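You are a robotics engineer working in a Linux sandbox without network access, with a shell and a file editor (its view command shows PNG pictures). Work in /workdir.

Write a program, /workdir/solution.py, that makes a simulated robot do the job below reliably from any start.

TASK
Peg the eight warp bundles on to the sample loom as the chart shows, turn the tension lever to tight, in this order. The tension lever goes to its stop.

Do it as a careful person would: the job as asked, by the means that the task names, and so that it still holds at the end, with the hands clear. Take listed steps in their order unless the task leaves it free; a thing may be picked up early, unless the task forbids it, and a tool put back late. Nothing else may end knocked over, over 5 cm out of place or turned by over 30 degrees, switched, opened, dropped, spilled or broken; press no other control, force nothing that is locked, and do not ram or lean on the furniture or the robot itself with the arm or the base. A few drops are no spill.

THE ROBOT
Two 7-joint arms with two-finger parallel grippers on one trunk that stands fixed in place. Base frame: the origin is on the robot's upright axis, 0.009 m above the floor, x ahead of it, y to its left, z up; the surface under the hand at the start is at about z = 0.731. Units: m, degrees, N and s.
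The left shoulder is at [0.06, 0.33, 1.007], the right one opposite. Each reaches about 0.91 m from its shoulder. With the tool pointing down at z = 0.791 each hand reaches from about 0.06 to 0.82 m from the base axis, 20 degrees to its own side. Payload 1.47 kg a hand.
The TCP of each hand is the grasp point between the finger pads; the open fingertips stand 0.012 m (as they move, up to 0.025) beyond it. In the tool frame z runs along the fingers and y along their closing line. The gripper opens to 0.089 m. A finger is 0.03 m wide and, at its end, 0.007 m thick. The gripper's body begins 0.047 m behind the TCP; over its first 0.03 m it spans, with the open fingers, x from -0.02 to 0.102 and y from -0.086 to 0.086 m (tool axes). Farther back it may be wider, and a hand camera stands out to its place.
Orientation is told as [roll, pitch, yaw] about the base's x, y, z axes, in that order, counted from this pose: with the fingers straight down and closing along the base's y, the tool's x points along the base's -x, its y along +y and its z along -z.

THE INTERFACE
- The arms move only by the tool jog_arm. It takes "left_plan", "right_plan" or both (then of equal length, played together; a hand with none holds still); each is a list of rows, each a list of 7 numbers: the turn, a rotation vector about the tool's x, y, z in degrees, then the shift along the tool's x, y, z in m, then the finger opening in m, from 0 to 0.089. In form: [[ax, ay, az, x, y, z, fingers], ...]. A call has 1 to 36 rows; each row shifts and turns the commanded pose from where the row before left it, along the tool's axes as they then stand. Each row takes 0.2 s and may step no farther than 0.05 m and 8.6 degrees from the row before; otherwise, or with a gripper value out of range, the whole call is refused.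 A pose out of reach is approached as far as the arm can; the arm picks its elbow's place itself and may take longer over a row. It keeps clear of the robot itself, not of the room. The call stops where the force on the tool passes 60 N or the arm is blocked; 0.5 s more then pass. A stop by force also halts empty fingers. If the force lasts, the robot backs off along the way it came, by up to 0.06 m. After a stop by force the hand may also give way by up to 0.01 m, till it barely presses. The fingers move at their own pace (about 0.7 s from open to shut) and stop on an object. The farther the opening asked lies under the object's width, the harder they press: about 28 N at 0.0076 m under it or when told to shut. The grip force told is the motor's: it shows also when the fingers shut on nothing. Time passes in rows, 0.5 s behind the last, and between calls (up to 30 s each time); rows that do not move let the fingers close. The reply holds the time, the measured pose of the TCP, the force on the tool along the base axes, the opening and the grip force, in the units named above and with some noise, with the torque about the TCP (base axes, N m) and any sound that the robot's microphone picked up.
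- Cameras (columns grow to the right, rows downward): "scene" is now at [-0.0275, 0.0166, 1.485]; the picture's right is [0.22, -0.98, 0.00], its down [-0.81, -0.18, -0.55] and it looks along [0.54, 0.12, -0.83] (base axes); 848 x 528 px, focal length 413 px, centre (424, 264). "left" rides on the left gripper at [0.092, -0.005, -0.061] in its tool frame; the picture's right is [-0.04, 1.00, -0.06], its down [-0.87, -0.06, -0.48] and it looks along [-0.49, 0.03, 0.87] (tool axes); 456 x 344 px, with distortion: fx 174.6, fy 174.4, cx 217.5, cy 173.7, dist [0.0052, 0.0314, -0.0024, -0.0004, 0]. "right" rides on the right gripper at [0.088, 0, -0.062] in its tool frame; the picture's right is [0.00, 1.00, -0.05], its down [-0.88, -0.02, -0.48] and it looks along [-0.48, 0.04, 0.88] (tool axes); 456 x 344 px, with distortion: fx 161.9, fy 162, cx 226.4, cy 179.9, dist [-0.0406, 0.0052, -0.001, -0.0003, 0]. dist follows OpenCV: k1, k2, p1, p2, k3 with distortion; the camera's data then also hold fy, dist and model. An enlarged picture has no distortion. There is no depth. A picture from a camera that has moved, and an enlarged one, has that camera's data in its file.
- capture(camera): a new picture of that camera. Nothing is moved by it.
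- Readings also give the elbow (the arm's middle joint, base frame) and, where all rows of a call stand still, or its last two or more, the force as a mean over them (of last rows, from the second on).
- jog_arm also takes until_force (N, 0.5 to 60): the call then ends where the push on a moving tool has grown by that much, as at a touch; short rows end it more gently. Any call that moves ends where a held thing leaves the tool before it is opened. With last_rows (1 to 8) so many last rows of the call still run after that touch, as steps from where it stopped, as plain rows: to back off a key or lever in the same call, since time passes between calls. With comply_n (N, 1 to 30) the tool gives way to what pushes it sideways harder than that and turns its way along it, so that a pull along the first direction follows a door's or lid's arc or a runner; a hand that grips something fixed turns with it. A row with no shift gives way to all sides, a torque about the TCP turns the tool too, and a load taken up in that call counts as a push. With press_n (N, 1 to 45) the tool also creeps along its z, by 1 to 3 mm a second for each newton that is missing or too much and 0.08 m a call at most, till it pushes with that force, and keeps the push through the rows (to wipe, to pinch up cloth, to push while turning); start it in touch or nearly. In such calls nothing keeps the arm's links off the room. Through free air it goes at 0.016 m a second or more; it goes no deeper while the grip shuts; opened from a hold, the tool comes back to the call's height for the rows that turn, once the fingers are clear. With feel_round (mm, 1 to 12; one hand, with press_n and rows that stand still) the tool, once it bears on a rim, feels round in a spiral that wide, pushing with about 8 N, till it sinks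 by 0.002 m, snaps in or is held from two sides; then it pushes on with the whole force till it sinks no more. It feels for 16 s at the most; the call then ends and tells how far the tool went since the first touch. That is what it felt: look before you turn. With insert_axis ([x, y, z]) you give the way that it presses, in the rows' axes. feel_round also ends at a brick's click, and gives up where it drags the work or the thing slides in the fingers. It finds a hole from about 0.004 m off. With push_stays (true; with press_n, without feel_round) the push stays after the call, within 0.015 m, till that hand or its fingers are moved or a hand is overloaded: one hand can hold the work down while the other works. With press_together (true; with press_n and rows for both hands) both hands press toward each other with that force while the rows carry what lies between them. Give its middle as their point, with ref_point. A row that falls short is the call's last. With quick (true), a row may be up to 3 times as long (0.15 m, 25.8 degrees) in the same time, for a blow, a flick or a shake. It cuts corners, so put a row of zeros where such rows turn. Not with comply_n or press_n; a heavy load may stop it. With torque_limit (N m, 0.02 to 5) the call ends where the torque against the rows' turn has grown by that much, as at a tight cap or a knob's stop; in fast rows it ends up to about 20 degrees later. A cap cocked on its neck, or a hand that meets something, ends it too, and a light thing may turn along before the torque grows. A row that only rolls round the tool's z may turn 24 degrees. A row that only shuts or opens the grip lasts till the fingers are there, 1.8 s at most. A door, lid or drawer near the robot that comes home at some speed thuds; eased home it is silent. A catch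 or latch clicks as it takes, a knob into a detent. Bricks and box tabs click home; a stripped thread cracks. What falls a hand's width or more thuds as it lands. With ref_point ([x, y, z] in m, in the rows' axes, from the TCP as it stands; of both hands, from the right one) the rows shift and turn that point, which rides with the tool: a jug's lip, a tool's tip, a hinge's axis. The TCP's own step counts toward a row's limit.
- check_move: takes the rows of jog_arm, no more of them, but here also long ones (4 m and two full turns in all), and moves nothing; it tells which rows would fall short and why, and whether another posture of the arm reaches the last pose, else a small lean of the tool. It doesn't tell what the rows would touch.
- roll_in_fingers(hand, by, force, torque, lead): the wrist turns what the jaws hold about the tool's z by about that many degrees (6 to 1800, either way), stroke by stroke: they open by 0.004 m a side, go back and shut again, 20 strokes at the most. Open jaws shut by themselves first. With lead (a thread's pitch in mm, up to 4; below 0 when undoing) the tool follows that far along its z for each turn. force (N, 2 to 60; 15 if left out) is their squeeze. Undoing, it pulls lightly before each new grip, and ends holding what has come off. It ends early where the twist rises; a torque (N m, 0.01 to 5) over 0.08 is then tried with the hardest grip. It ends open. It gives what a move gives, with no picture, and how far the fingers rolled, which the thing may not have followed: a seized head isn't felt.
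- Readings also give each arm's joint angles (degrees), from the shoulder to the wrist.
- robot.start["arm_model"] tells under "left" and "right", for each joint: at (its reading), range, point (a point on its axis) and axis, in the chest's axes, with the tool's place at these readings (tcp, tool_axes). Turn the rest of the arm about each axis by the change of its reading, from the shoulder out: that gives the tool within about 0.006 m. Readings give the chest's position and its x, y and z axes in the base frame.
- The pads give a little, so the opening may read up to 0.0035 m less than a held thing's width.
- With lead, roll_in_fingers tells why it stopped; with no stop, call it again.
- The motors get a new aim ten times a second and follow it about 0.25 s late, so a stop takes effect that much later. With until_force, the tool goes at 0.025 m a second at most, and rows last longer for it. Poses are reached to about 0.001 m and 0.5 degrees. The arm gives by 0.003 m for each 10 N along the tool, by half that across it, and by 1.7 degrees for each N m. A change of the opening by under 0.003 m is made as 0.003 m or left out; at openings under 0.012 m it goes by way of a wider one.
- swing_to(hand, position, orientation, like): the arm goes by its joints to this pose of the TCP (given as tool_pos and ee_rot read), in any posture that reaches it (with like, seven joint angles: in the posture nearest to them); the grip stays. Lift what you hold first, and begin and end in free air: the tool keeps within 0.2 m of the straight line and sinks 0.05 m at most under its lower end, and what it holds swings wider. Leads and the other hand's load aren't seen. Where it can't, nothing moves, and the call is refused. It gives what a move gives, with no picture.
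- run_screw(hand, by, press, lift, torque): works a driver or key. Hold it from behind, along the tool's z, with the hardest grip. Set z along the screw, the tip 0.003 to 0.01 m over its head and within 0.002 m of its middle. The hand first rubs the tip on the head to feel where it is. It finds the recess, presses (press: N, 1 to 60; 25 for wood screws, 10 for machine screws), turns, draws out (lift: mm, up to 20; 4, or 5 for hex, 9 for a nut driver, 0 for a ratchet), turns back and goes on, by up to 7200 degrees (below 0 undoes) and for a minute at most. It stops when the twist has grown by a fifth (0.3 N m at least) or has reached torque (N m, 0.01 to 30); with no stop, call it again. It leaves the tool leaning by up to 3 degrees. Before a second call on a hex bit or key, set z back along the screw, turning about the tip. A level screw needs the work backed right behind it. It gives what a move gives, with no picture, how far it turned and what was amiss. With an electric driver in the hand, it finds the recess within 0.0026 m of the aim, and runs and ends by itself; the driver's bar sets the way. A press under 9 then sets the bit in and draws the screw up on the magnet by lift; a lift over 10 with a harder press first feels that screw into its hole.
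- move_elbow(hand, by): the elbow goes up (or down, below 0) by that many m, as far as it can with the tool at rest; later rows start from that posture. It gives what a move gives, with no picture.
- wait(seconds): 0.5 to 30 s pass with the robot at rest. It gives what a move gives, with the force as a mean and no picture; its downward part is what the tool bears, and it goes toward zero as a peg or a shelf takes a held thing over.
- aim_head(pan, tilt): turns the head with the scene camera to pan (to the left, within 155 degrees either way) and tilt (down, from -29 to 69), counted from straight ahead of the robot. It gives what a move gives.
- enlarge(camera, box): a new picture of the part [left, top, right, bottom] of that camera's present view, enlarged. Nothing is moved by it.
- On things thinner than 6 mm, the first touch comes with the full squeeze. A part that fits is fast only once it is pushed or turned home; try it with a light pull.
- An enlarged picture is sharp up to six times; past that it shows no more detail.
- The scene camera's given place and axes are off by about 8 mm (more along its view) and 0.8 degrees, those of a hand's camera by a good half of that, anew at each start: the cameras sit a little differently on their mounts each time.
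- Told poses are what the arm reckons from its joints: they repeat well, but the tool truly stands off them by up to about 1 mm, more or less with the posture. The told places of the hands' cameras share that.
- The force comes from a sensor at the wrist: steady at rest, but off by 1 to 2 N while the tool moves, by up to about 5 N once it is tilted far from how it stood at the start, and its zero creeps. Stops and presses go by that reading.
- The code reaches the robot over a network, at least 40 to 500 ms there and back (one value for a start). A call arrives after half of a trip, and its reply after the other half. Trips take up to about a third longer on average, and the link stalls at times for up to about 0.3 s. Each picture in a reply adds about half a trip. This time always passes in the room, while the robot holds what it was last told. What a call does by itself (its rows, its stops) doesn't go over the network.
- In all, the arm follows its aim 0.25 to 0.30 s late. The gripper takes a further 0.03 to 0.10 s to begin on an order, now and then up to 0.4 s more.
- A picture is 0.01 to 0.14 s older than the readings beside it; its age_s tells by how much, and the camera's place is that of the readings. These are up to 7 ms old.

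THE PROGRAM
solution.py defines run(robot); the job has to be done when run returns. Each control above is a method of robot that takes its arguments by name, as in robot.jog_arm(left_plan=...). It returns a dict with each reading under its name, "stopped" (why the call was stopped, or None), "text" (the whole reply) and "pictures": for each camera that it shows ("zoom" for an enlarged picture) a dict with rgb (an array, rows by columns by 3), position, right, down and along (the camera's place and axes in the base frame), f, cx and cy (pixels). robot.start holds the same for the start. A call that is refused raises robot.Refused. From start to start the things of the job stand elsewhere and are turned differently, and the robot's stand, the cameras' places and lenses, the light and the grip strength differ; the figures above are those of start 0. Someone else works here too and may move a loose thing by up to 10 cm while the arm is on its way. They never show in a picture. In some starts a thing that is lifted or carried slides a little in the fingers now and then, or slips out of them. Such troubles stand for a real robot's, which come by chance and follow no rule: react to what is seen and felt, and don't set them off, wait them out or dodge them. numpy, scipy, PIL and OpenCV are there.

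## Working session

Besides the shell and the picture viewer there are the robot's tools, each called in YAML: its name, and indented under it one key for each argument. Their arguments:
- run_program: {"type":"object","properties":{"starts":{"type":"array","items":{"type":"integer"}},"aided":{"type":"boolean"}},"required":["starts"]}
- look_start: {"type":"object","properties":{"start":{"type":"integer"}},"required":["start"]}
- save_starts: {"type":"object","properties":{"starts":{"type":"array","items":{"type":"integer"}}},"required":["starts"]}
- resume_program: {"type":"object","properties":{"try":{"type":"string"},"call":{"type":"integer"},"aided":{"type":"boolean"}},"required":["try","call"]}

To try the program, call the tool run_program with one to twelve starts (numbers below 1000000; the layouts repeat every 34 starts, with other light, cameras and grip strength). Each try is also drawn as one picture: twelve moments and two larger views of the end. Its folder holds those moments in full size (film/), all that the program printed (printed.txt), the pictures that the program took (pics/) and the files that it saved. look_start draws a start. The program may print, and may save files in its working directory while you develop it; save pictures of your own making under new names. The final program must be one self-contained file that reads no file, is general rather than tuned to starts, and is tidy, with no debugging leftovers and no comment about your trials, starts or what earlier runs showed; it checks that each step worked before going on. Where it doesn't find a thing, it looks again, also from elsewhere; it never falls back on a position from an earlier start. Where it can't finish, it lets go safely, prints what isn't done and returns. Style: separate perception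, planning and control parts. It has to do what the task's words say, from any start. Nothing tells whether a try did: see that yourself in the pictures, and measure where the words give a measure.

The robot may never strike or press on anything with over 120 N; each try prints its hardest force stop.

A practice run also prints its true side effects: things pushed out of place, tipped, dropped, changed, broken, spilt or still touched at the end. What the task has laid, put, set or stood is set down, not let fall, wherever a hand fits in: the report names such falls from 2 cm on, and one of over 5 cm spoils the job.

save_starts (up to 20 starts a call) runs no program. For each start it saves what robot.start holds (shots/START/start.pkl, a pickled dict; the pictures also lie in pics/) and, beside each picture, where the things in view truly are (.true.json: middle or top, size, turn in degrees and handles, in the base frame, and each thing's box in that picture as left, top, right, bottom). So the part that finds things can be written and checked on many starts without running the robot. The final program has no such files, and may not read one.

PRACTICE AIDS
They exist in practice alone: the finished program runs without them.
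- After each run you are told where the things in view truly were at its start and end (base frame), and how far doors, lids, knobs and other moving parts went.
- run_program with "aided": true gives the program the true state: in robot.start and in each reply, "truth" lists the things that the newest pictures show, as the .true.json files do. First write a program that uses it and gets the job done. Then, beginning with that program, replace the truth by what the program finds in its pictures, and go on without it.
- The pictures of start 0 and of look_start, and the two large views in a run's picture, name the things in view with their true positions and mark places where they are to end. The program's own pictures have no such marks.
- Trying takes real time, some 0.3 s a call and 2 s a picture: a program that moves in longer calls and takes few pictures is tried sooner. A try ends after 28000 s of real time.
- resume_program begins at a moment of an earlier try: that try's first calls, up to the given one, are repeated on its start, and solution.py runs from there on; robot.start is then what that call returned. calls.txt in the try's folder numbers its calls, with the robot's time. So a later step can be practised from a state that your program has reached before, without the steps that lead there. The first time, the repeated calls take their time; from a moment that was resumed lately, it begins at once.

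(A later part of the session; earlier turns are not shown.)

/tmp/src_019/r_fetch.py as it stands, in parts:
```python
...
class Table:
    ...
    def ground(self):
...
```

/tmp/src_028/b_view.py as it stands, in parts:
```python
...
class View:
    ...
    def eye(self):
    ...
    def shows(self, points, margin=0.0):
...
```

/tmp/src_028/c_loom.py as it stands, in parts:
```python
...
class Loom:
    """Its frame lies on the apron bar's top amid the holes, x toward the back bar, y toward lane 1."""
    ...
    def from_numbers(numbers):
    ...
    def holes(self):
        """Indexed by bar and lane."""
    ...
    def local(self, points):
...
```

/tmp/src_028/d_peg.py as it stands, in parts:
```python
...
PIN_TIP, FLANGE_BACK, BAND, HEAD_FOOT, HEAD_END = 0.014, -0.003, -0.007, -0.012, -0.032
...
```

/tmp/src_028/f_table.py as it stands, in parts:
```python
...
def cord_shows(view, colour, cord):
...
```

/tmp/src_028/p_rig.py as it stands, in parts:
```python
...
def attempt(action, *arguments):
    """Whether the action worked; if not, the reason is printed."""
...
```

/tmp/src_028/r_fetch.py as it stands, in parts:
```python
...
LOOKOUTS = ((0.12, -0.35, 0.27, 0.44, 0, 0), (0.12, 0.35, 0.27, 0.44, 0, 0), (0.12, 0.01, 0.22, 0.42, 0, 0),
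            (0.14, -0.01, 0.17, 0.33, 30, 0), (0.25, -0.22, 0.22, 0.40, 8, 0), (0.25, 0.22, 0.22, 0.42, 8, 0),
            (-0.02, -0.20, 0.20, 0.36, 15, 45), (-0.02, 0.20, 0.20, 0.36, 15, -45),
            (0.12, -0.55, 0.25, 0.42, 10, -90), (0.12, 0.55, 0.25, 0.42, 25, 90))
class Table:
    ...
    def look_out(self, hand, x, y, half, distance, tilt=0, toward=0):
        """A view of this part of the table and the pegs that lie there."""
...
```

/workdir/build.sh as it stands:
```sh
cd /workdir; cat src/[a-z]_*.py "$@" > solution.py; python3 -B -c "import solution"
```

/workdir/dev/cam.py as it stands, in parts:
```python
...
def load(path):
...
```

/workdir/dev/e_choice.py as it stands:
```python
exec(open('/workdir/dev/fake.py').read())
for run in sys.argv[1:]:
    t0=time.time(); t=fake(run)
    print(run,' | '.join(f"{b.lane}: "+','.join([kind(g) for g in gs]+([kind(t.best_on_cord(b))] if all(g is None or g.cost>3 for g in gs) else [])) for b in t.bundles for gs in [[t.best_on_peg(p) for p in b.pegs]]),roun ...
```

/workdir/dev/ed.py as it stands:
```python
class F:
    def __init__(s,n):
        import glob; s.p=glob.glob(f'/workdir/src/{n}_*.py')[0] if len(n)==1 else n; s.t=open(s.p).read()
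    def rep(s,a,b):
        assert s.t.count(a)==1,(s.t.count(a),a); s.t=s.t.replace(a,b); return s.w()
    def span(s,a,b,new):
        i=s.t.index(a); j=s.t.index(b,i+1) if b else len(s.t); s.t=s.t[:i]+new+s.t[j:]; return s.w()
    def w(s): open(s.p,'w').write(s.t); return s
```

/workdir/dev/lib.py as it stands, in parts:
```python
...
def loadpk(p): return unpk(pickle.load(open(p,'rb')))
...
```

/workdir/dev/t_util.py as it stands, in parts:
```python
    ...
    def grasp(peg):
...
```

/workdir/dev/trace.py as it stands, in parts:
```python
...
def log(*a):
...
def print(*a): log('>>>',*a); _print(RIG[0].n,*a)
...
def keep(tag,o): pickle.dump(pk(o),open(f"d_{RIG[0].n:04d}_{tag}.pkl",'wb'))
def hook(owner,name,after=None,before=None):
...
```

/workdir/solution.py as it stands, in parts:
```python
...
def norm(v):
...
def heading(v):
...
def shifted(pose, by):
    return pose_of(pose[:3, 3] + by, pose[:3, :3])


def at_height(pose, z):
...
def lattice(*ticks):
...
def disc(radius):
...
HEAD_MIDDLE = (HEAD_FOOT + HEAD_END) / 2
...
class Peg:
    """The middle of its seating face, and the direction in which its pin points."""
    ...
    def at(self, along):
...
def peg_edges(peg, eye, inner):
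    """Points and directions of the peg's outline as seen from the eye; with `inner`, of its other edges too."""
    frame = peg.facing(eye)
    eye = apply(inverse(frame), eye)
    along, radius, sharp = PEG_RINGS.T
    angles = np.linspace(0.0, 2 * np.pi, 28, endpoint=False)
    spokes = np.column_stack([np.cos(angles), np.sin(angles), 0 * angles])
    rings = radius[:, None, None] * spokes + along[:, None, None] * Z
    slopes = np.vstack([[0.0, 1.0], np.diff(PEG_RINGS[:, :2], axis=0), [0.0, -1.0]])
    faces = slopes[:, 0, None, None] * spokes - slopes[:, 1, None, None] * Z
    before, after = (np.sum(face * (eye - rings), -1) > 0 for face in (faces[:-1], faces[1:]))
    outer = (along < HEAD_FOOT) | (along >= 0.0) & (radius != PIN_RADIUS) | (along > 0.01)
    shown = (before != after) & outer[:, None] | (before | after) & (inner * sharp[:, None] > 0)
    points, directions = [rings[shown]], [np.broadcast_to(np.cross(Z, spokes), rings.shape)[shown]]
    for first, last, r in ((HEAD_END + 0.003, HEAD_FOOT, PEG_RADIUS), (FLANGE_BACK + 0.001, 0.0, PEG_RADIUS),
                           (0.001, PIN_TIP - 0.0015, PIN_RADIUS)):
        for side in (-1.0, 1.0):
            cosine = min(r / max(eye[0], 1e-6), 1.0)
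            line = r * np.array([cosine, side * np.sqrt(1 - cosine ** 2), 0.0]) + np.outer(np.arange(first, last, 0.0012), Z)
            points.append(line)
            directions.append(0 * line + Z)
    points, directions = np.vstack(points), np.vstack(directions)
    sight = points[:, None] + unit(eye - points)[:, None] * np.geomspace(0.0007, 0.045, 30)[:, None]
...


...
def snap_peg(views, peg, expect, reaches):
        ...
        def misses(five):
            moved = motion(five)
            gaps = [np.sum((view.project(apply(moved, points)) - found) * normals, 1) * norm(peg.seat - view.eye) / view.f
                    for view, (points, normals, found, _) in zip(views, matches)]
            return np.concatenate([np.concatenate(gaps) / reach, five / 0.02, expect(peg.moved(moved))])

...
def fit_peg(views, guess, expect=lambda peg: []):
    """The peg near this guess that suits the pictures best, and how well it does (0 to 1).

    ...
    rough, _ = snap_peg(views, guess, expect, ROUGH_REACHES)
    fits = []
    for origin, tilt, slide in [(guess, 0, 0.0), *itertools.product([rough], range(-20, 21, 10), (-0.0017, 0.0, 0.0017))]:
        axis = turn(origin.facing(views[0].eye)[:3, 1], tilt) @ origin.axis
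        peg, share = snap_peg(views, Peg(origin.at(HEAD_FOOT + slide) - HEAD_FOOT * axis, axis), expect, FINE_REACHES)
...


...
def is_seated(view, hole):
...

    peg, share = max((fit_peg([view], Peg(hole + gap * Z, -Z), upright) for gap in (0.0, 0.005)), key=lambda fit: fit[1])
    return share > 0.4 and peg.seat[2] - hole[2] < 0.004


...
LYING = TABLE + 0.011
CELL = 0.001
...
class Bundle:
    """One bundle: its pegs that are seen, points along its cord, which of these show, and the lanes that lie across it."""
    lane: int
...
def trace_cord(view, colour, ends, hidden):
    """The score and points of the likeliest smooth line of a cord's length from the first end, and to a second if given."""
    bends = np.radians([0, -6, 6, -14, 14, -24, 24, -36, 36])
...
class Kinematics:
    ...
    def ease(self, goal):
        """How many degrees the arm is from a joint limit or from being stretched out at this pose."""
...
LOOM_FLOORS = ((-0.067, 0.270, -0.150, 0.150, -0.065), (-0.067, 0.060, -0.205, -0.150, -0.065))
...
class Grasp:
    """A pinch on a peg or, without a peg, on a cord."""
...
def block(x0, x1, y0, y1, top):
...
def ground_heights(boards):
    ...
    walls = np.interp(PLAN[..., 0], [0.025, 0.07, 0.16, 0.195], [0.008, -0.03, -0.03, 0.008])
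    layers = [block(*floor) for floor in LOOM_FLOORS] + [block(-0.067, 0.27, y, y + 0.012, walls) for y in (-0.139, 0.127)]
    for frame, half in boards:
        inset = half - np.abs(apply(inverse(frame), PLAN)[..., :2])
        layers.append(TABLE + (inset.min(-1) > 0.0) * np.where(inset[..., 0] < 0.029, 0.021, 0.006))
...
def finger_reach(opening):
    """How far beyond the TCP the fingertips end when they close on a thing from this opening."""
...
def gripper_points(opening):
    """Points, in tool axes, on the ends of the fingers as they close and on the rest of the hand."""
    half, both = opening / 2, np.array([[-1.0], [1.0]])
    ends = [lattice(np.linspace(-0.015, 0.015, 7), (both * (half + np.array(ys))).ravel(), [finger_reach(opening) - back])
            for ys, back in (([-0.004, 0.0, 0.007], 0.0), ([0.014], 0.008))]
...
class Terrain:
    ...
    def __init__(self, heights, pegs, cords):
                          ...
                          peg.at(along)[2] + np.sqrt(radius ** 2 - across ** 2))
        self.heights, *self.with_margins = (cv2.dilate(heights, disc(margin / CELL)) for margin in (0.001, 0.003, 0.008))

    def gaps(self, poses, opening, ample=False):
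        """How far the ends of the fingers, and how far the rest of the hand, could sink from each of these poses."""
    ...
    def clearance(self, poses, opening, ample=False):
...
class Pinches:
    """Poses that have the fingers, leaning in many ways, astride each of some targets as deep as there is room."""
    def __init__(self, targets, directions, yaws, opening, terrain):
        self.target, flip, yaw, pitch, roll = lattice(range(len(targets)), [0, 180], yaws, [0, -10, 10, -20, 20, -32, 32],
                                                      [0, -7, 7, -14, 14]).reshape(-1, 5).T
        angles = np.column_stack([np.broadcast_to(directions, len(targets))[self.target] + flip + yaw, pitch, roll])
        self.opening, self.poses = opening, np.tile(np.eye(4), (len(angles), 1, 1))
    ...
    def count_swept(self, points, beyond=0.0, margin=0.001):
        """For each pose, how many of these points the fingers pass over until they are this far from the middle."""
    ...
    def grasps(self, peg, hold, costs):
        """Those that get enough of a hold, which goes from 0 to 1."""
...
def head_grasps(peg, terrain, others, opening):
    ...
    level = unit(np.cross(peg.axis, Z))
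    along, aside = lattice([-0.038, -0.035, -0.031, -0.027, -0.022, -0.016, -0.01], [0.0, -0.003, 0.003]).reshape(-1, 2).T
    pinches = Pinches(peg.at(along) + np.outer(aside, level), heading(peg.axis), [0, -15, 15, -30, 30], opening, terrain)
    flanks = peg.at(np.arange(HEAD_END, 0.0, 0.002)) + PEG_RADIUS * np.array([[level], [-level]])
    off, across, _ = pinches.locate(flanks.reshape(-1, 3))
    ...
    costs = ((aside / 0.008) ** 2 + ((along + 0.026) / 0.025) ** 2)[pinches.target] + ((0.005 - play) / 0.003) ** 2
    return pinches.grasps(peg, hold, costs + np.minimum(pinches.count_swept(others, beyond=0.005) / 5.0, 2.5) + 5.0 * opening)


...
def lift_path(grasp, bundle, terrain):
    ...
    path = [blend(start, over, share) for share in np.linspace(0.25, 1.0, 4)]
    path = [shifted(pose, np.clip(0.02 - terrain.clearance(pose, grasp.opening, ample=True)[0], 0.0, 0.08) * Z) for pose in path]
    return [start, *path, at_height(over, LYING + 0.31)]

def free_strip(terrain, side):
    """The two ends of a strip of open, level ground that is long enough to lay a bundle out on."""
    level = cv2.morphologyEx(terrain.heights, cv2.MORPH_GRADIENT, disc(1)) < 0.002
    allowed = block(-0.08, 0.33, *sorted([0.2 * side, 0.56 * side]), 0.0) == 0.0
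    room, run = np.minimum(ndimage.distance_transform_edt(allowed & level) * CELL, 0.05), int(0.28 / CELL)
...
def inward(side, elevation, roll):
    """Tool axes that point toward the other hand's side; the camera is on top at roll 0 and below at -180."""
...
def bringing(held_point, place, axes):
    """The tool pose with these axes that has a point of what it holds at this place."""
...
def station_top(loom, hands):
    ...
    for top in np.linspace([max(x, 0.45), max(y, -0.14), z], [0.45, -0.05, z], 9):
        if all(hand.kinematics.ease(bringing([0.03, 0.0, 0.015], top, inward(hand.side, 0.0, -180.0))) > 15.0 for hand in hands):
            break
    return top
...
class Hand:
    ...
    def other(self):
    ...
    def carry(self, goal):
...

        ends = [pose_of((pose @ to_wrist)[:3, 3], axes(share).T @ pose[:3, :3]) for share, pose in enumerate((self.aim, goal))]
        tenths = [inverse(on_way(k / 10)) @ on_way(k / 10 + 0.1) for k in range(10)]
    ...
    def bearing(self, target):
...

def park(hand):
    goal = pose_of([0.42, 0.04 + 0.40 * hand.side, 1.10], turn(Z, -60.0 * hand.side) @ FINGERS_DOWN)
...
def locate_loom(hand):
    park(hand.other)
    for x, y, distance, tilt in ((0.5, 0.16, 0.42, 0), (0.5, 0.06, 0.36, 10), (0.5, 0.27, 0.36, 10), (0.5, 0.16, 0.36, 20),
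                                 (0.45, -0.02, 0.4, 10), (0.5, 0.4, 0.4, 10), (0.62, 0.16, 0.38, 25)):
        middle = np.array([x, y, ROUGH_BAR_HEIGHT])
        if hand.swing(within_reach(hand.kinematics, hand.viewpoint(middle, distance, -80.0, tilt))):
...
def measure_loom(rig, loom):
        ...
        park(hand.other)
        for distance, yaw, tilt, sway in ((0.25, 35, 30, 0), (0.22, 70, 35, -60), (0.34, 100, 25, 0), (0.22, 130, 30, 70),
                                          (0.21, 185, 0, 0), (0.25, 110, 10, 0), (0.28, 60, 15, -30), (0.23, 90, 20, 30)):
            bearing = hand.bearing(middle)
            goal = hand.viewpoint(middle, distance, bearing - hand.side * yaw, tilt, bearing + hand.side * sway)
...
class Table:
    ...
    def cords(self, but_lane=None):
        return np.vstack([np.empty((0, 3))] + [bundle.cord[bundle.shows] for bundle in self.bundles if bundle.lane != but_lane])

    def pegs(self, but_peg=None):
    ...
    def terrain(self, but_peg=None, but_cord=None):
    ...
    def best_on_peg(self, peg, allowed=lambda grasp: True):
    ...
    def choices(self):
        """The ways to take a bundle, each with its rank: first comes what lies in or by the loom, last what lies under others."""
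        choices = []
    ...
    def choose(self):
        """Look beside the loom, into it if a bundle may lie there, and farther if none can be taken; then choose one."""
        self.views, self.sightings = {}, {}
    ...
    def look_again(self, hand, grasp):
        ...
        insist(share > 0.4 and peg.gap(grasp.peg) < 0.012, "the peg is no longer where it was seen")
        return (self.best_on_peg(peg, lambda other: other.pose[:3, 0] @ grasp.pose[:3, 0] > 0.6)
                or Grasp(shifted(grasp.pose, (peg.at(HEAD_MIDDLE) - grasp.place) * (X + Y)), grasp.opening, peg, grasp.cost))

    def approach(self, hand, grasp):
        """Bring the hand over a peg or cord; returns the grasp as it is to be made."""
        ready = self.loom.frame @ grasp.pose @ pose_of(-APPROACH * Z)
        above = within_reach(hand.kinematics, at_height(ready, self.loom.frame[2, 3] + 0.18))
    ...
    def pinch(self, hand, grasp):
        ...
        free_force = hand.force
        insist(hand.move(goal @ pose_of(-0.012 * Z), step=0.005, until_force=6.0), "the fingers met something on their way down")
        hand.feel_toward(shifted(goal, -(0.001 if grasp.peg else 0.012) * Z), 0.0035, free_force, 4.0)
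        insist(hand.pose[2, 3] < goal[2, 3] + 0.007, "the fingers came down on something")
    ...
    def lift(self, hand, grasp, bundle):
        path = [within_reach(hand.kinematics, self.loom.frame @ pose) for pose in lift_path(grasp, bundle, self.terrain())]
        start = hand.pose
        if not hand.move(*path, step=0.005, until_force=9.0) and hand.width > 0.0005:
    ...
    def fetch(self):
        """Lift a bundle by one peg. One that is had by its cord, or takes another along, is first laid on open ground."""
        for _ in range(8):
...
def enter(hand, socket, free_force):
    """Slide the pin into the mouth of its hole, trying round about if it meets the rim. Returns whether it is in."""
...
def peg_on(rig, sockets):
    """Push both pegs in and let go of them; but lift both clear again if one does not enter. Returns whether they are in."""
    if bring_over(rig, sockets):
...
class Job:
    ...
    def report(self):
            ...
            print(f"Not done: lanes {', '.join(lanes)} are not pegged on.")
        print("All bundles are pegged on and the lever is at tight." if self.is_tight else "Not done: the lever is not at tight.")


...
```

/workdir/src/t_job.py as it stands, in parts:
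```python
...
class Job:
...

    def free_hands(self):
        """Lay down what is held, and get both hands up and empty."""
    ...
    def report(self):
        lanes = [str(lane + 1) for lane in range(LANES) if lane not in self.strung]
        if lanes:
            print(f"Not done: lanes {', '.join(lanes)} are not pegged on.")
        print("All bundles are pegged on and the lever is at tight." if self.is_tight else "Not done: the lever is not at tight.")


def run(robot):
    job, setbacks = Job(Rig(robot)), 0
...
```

```bash
cd /workdir; cat > /tmp/e.py <<'E'
exec(open('dev/ed.py').read())
d=F('d')
d.rep('''            line = r * np.array([cosine, side * np.sqrt(1 - cosine ** 2), 0.0]) + np.outer(np.arange(first, last, 0.0012), Z)
''','''            flank = r * np.array([cosine, side * np.sqrt(1 - cosine ** 2), 0.0])
            line = flank + np.outer(np.arange(first, last, 0.0012), Z)
''')
d.rep('''found) * normals, 1) * norm(peg.seat - view.eye) / view.f
''','''found) * normals, 1)
                    * norm(peg.seat - view.eye) / view.f
''')
d.rep('''    fits = []
    for origin, tilt, slide in [(guess, 0, 0.0), *itertools.product([rough], range(-20, 21, 10), (-0.0017, 0.0, 0.0017))]:
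''','''    fits, variants = [], itertools.product([rough], range(-20, 21, 10), (-0.0017, 0.0, 0.0017))
    for origin, tilt, slide in [(guess, 0, 0.0), *variants]:
''')
d.rep('''    peg, share = max((fit_peg([view], Peg(hole + gap * Z, -Z), upright) for gap in (0.0, 0.005)), key=lambda fit: fit[1])
''','''    fits = [fit_peg([view], Peg(hole + gap * Z, -Z), upright) for gap in (0.0, 0.005)]
    peg, share = max(fits, key=lambda fit: fit[1])
''')
f=F('f')
f.rep('One bundle: its pegs that are seen, points along its cord, which of these show, and the lanes that lie across it.','Its pegs that are seen, points along its cord, which of these show, and the lanes that lie across it.')
f.rep("The score and points of the likeliest smooth line of a cord's length from the first end, and to a second if given.","The score and points of the likeliest smooth line of a cord's length from one end, to a second if given.")
n=F('n')
n.rep('''    layers = [block(*floor) for floor in LOOM_FLOORS] + [block(-0.067, 0.27, y, y + 0.012, walls) for y in (-0.139, 0.127)]
''','''    layers = [block(*floor) for floor in LOOM_FLOORS]
    layers += [block(-0.067, 0.27, y, y + 0.012, walls) for y in (-0.139, 0.127)]
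''')
n.rep('''    half, both = opening / 2, np.array([[-1.0], [1.0]])
''','''    half, both, reach = opening / 2, np.array([[-1.0], [1.0]]), finger_reach(opening)
''')
n.rep('[finger_reach(opening) - back])','[reach - back])')
n.rep('''        self.heights, *self.with_margins = (cv2.dilate(heights, disc(margin / CELL)) for margin in (0.001, 0.003, 0.008))
''','''        self.heights, *self.with_margins = (cv2.dilate(heights, disc(margin / CELL))
                                            for margin in (0.001, 0.003, 0.008))
''')
n.span('        self.target, flip, yaw, pitch, roll =','        angles = np.column_stack','''        pitches, rolls = [0, -10, 10, -20, 20, -32, 32], [0, -7, 7, -14, 14]
        variants = lattice(range(len(targets)), [0, 180], yaws, pitches, rolls)
        self.target, flip, yaw, pitch, roll = variants.reshape(-1, 5).T
''')
n.span('    along, aside = lattice([-0.038','    flanks =','''    places = [-0.038, -0.035, -0.031, -0.027, -0.022, -0.016, -0.01]
    along, aside = lattice(places, [0.0, -0.003, 0.003]).reshape(-1, 2).T
    targets = peg.at(along) + np.outer(aside, level)
    pinches = Pinches(targets, heading(peg.axis), [0, -15, 15, -30, 30], opening, terrain)
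''')
n.rep('''    return pinches.grasps(peg, hold, costs + np.minimum(pinches.count_swept(others, beyond=0.005) / 5.0, 2.5) + 5.0 * opening)
''','''    sweeping = np.minimum(pinches.count_swept(others, beyond=0.005) / 5.0, 2.5)
    return pinches.grasps(peg, hold, costs + sweeping + 5.0 * opening)
''')
n.span('    path = [shifted(pose, np.clip(0.02','\n\n\ndef free_strip','''    rises = np.clip(0.02 - terrain.clearance(path, grasp.opening, ample=True), 0.0, 0.08)
    return [start, *map(shifted, path, np.outer(rises, Z)), at_height(over, LYING + 0.31)]''')
o=F('o')
o.rep('''        if all(hand.kinematics.ease(bringing([0.03, 0.0, 0.015], top, inward(hand.side, 0.0, -180.0))) > 15.0 for hand in hands):
''','''        poses = {hand: bringing([0.03, 0.0, 0.015], top, inward(hand.side, 0.0, -180.0)) for hand in hands}
        if all(hand.kinematics.ease(pose) > 15.0 for hand, pose in poses.items()):
''')
F('p').rep('''pose[:3, :3]) for share, pose in enumerate((self.aim, goal))]''','''pose[:3, :3])
                for share, pose in enumerate((self.aim, goal))]''')
q=F('q')
q.span('    for x, y, distance, tilt in ((0.5','        middle = np.array([x, y','    for x, y, distance, tilt in LOOM_SEARCH:\n')
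q.span('        for distance, yaw, tilt, sway in','            bearing = hand.bearing(middle)','        for distance, yaw, tilt, sway in HOLE_SIGHTS:\n')
q.rep('def park(hand):','''# The x and y looked at, distance, tilt.
LOOM_SEARCH = ((0.5, 0.16, 0.42, 0), (0.5, 0.06, 0.36, 10), (0.5, 0.27, 0.36, 10), (0.5, 0.16, 0.36, 20),
               (0.45, -0.02, 0.4, 10), (0.5, 0.4, 0.4, 10), (0.62, 0.16, 0.38, 25))
# Distance, yaw of the tool, tilt, heading of the tilt.
HOLE_SIGHTS = ((0.25, 35, 30, 0), (0.22, 70, 35, -60), (0.34, 100, 25, 0), (0.22, 130, 30, 70),
               (0.21, 185, 0, 0), (0.25, 110, 10, 0), (0.28, 60, 15, -30), (0.23, 90, 20, 30))


def park(hand):''')
r=F('r')
r.rep('''        return np.vstack([np.empty((0, 3))] + [bundle.cord[bundle.shows] for bundle in self.bundles if bundle.lane != but_lane])
''','''        seen = [bundle.cord[bundle.shows] for bundle in self.bundles if bundle.lane != but_lane]
        return np.vstack([np.empty((0, 3)), *seen])
''')
r.rep('The ways to take a bundle, each with its rank: first comes what lies in or by the loom, last what lies under others.','The ways to take a bundle, ranked: first what lies in or by the loom, last what lies under others.')
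r.rep('Look beside the loom, into it if a bundle may lie there, and farther if none can be taken; then choose one.','Look beside the loom, into it if a bundle may lie there, and farther if none can be taken; then choose.')
r.span('        return (self.best_on_peg(peg, lambda other','\n\n    def approach','''        moved = shifted(grasp.pose, (peg.at(HEAD_MIDDLE) - grasp.place) * (X + Y))
        return (self.best_on_peg(peg, lambda other: other.pose[:3, 0] @ grasp.pose[:3, 0] > 0.6)
                or Grasp(moved, grasp.opening, peg, grasp.cost))''')
r.rep('''until_force=6.0), "the fingers met''','''until_force=6.0),
               "the fingers met''')
r.rep('''self.loom.frame @ pose) for pose in lift_path''','''self.loom.frame @ pose)
                for pose in lift_path''')
r.rep('Lift a bundle by one peg. One that is had by its cord, or takes another along, is first laid on open ground.','Lift a bundle by one peg. One that is had by its cord, or takes another along, is first laid out.')
F('s').rep('Push both pegs in and let go of them; but lift both clear again if one does not enter. Returns whether they are in.','Push both pegs in and let go, or lift both clear if one does not enter. Returns whether they are in.')
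F('t').rep('''        print("All bundles are pegged on and the lever is at tight." if self.is_tight else "Not done: the lever is not at tight.")
''','''        if self.is_tight:
            print("All bundles are pegged on and the lever is at tight.")
        else:
            print("Not done: the lever is not at tight.")
''')
E
python3 /tmp/e.py; sh build.sh; python3 dev/lint.py; awk 'length>120 {print FILENAME":"FNR": "$0}' src/*.py; timeout 200 python3 dev/e_choice.py 027_start34; tail -c 200 solution.py | cat -A | tail -5
```

```text
undefined []
unused ['_', '__init__']
2208 lines; over 120: 0
027_start34 6: -,-,CORD 4.2 | 5: -,head 0.2 | 3: head 0.3,END 2.1 | 1: END 1.7,END 5.4 | 7: head 0.2,HEAD 2.4 | 2: END 1.7,HEAD 4.5 | 4: HEAD 4.1,-,CORD 7.4 | 0: HEAD 1.8,head 4.9 26
        if setbacks:$
            attempt(job.free_hands)$
    for hand in job.rig.hands:$
        attempt(park, hand)$
    job.report()$
```

```bash
cd /workdir; python3 -c "
from PIL import Image
im=Image.open('runs/028_start54/film.png'); print(im.size)"; cp runs/028_start54/film.png /tmp/f.png
```

```text
(1280, 1000)
```

View /tmp/f.png

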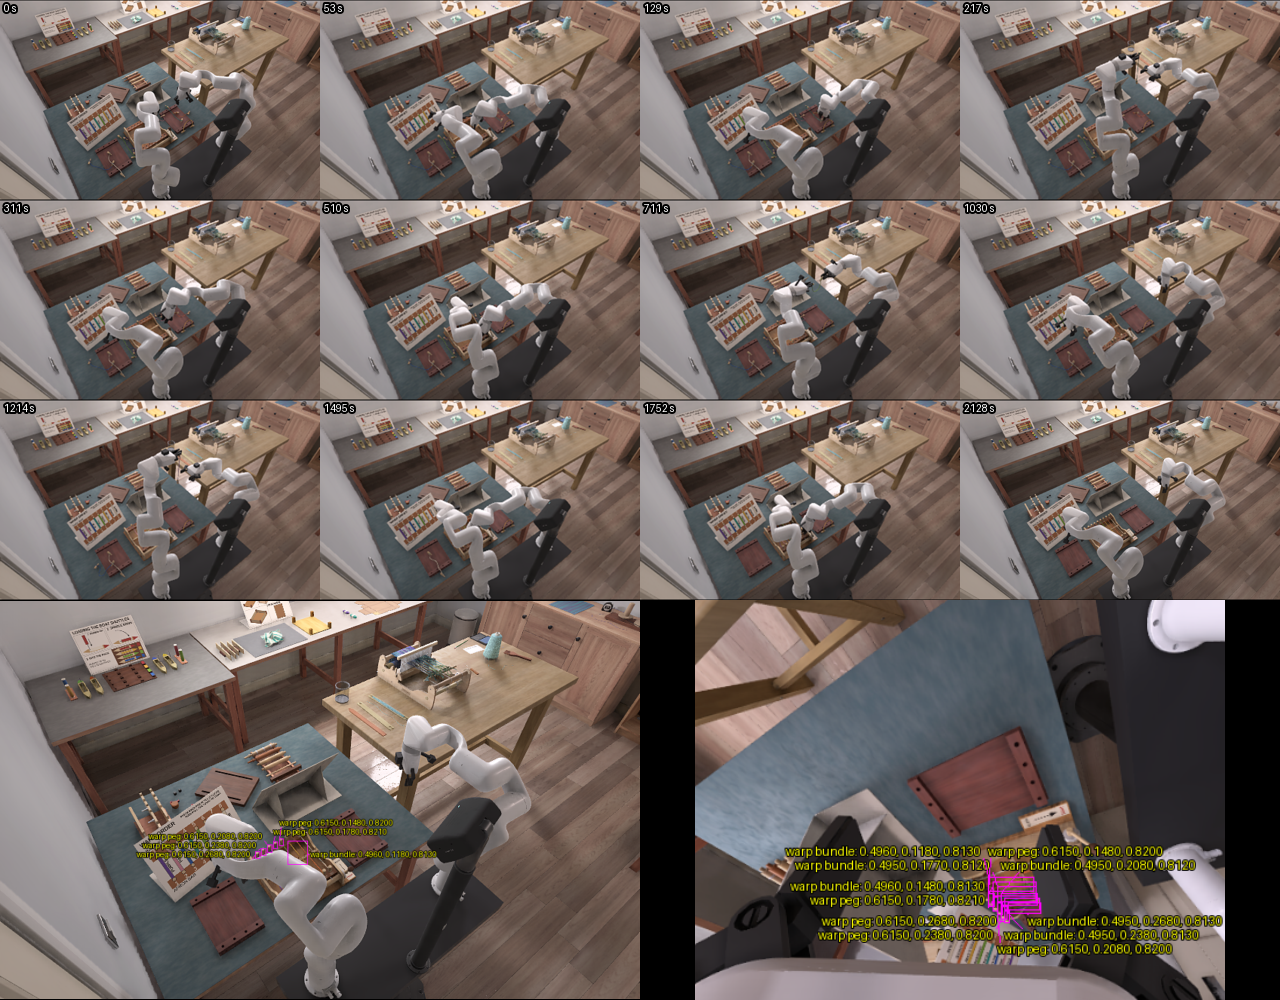

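```bash
cd /workdir; ls runs/028_start54/pics | wc -l; ls runs/028_start54/pics | head -5;  ls runs/028_start54/pics | tail -12; tail -40 runs/028_start54/calls.txt | grep -v jog; du -sh runs; df -h . | tail -1
```

```text
526
000_left.json
000_left.png
000_right.json
000_right.png
000_scene.json
988_zoom.json
988_zoom.png
989_zoom.json
989_zoom.png
990_zoom.json
990_zoom.png
991_zoom.json
991_zoom.png
992_zoom.json
992_zoom.png
995_zoom.json
995_zoom.png
1069 2125.4 s swing_to
1070 2125.8 s enlarge
1071 2127.8 s swing_to
13G	runs
/dev/vda        252G   14G   68G  18% /
```

```bash
cd /workdir; sed -n 88,175p src/f_table.py; sed -n 14,24p src/e_chart.py
```

```text
            continue
        axis = turn(Z, directions[np.argmax([answer[i, j] for answer in answers])]) @ X
        found, share = fit_peg([view], Peg(points[i, j] - HEAD_FOOT * axis, axis), lying)
        if share > 0.53 and all(norm(found.at(HEAD_FOOT) - peg.at(HEAD_FOOT)) > 0.011 for peg in pegs):
            pegs.append(found)
    return pegs


def white_balance(view, pegs):
    """The gains that give the heads of these pegs the colour of their wood."""
    return 170.0 * PEG_WOOD / np.median([peg_colours(view, peg)[0] for peg in pegs], 0)


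def peg_cells(view, peg):
    """The cells of PLAN that the peg hides from the eye."""
    across = peg.facing(view.eye)[:3, 1]
    parts = (((HEAD_END, 0.0), PEG_RADIUS), ((0.0, PIN_TIP), PIN_RADIUS))
    corners = [np.vstack([peg.at(ends) + side * radius * across for side in (-1, 1)]) for ends, radius in parts]
    return np.any([footprint(view.on_level(view.project(four), LYING)) for four in corners], 0)


def cord_evidence(view, colour, points, directions):
    """How much it looks (0 to 1) as if a cord of this colour ran through each of these points in its direction."""
    across = np.cross(Z, directions)[:, None] * CORD_RADIUS * np.array([-1.8, 1.8, -0.4, 0.0, 0.4])[:, None]
    rgb = view.colours(points[:, None] + across) + 4.0
    likeness = np.exp(-(norm(tint(rgb[:, 2:]) - tint(colour)) / 0.17) ** 2).mean(1)
    contrast = np.sqrt(rgb[:, 2:].mean(1, keepdims=True)) - np.sqrt(rgb[:, :2])
    return likeness * np.clip(norm(contrast) / 1.8 * np.where(contrast.max(-1) > 0.0, 1.0, 0.25), 0.0, 1.0).mean(1)


def trace_cord(view, colour, ends, hidden):
    """The score and points of the likeliest smooth line of a cord's length from one end, to a second if given."""
    bends = np.radians([0, -6, 6, -14, 14, -24, 24, -36, 36])
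    angles = np.radians(np.arange(0.0, 360.0, 10.0))
    lines, scores, finished = np.tile(ends[0], (len(angles), 1, 1)), np.zeros(len(angles)), []
    for to_go in np.arange(1.02 * CORD_LENGTH, 0.0, -CORD_STEP):
        parents, bend = np.divmod(np.arange(len(angles) * len(bends)), len(bends))
        is_new = norm(lines[:, :-1] - lines[:, -1:]).min(1, initial=1.0) > CORD_RADIUS
        angles = angles[parents] + bends[bend]
        directions = np.column_stack([np.cos(angles), np.sin(angles), 0 * angles])
        points = lines[parents, -1] + CORD_STEP * directions
        evidence, is_hidden = cord_evidence(view, colour, points, directions), hidden[cells(points)]
        evidence[is_hidden] = np.clip(evidence[is_hidden], 0.25, 0.5)
        scores = scores[parents] + is_new[parents] * evidence - 0.45 - 0.9 * bends[bend] ** 2
        short = norm(points - ends[-1]) * (len(ends) > 1)
        order = np.argsort(np.maximum(short - to_go, 0.0) / 0.001 - scores)
        places = np.column_stack([points[:, :2] / 0.004, angles % (2 * np.pi) / 0.45]).round() @ [1e6, 1e2, 1.0]
        kept = order[np.sort(np.unique(places[order], return_index=True)[1])[:1200]]
        lines, angles, scores = np.hstack([lines[parents[kept]], points[kept, None]]), angles[kept], scores[kept]
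        if to_go < 0.04:
            finals = scores - short[kept] / 0.001 - 30.0 * to_go
            finished.append((finals.max(), lines[finals.argmax()]))
    return max(finished, key=lambda line: line[0])


def cord_shows(view, colour, cord):
    return cord_evidence(view, colour, cord, unit(np.gradient(cord, axis=0))) > 0.45


def find_by_cord(view, area, lane, colour):
    """This lane's bundle, told by its cord alone; None if no such cord runs through this area of PLAN."""
    area = area & view.shows(PLAN)
    places = PLAN[area & (norm(tint(view.colours(PLAN) + 4.0) - tint(colour)) < 0.2)]
    places = np.vstack([PLAN[0, 0], places[::len(places) // 20000 + 1]])
    ways = [np.tile(turn(Z, direction) @ X, (len(places), 1)) for direction in range(0, 180, 15)]
    scores = np.max([sum(cord_evidence(view, colour, places + k * CORD_STEP * way, way) for k in range(-3, 4))
                     for way in ways], 0)
    for _ in range(3):
        start = places[scores.argmax()]
        for _ in range(2):
            _, cord = trace_cord(view, colour, [start], ~area)
            shows = cord_shows(view, colour, cord) & area[cells(cord)]
            start = cord[np.cumsum(shows - 0.5).argmax()]
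            scores[cKDTree(cord).query(places)[0] < 0.01] = 0.0
        if shows.mean() > 0.5:
            return Bundle(lane, [], cord, shows, set())
    return None


def lies_across(view, top, bottom, bottom_pegs):
    """Whether the cord of one bundle is seen to pass over the cord or a peg of another."""
    def fine(cord):
        return ndimage.zoom(cord, (8, 1), order=1, mode="nearest")[16:-16]

    points = fine(top.cord)
    colours = np.array([np.median(view.colours(bundle.cord[None])[0], 0) for bundle in (bottom, top)])
    crossings, count = ndimage.label(cKDTree(fine(bottom.cord)).query(points)[0] < 0.001)
    lanes, gaps = nearest_lane(view.colours(points[None])[0], colours)

def nearest_lane(rgb, palette):
    """The lane whose colour this is, and how far off it is."""
    gaps = norm(tint(rgb)[..., None, :] - tint(palette))
    return gaps.argmin(-1), gaps.min(-1)


def ladders(view):
    """Outlines of shapes on bright ground that enclose a row of large cells, as the chart's drawing does."""
    whiteness = blur(view.rgb, 0.5).min(-1)
    whiteness /= cv2.dilate(blur(whiteness, 1.5), disc(22)) + 1.0
```

```bash
cd /workdir; cat > /tmp/e.py <<'E'
exec(open('dev/ed.py').read())
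F('f').rep('def find_by_cord(','''def lane_cover(view, loom, lane, colour):
    """The share of this lane along which a cord of this colour is seen to run straight from bar to bar."""
    cord = np.linspace(*loom.local(loom.holes[:, lane]), 60)[5:-5] - BAND * Z
    return np.any([cord_shows(view, colour, cord + aside * Y) for aside in np.linspace(-0.006, 0.006, 13)], 0).mean()


def find_by_cord(''')
t=F('t')
t.rep('''    def free_hands(self):''','''    def look_over(self):
        """Of the lanes that were strung, keep those that are seen to hold a cord of the chart's colour."""
        doubtful = set(self.strung)
        for hand, lookout in zip(self.rig.hands, LOOKOUTS[2:]):
            if doubtful:
                park(hand.other)
                view, _ = self.table.look_out(hand, *lookout)
                palette = self.palette / hand.gains
                doubtful = {lane for lane in doubtful if lane_cover(view, self.loom, lane, palette[lane]) < 0.4}
        self.strung -= doubtful

    def free_hands(self):''')
t.rep('''    for hand in job.rig.hands:
        attempt(park''','''    if job.is_tight:
        attempt(job.look_over)
    for hand in job.rig.hands:
        attempt(park''')
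t.span('        if lanes:\n','\n\n\ndef run','''        if lanes:
            print(f"Not done: lanes {', '.join(lanes)} are not pegged on as the chart shows.")
        if not self.is_tight:
            print("Not done: the lever is not at tight.")
        elif not lanes:
            print("All bundles are pegged on as the chart shows, and the lever is at tight.")''')
open('dev/trace.py','a').write("hook(None,'lane_cover',lambda r,v,l,lane,c:(log('cover',lane,round(r,2)),lane==0 and keep('end',v)))\nhook(Job,'look_over',lambda r,j:keep('endpal',[j.palette,j.rig.left.gains]))\n")
E
python3 /tmp/e.py; sh build.sh; python3 dev/lint.py; sh build.sh dev/trace.py; grep -n "def local" -A3 src/c_loom.py; grep -n "def holes" -A5 src/c_loom.py
cat > /tmp/c4.py <<'E'
exec(open('/workdir/dev/lib.py').read())
for run in sorted(glob.glob('/workdir/runs/028*')):
    nums,corr=pickle.load(open(glob.glob(run+'/d_*_loom.pkl')[0],'rb')); loom=Loom.from_numbers(nums)
    for f in sorted(glob.glob(run+'/d_*_survey.pkl'))[2:]:
        v,p,pal,_=loadpk(f)
        if abs(v.eye[1])<0.1: print(f[14:40],len(p),[round(float(lane_cover(v,loom,k,pal[k])),2) for k in range(8)])
E
python3 /tmp/c4.py | head -20
```

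```text
undefined []
unused ['_', '__init__']
2227 lines; over 120: 0
38:    def local(self, points):
39-        return apply(inverse(self.frame), points)
40-
41-
30:    def holes(self):
31-        """Indexed by bar and lane."""
32-        across = np.outer((LANES - 1) / 2 - np.arange(LANES), Y) * self.pitch
33-        return apply(self.frame, np.stack([across, across + self.span * X]))
34-
35-    def point(self, x, y, z):
028_start34/d_0736_survey. 0 [1.0, 0.02, 1.0, 1.0, 1.0, 1.0, 0.0, 0.86]
028_start34/d_0744_survey. 0 [0.14, 0.06, 0.84, 0.9, 1.0, 1.0, 0.08, 0.3]
028_start34/d_0799_survey. 0 [1.0, 0.0, 1.0, 1.0, 1.0, 1.0, 0.02, 0.9]
028_start34/d_0807_survey. 0 [0.14, 0.02, 0.84, 0.94, 1.0, 1.0, 0.06, 0.16]
028_start34/d_0911_survey. 0 [1.0, 1.0, 1.0, 1.0, 1.0, 1.0, 0.04, 0.9]
028_start34/d_0919_survey. 0 [0.14, 0.52, 0.84, 0.9, 1.0, 1.0, 0.08, 0.2]
```

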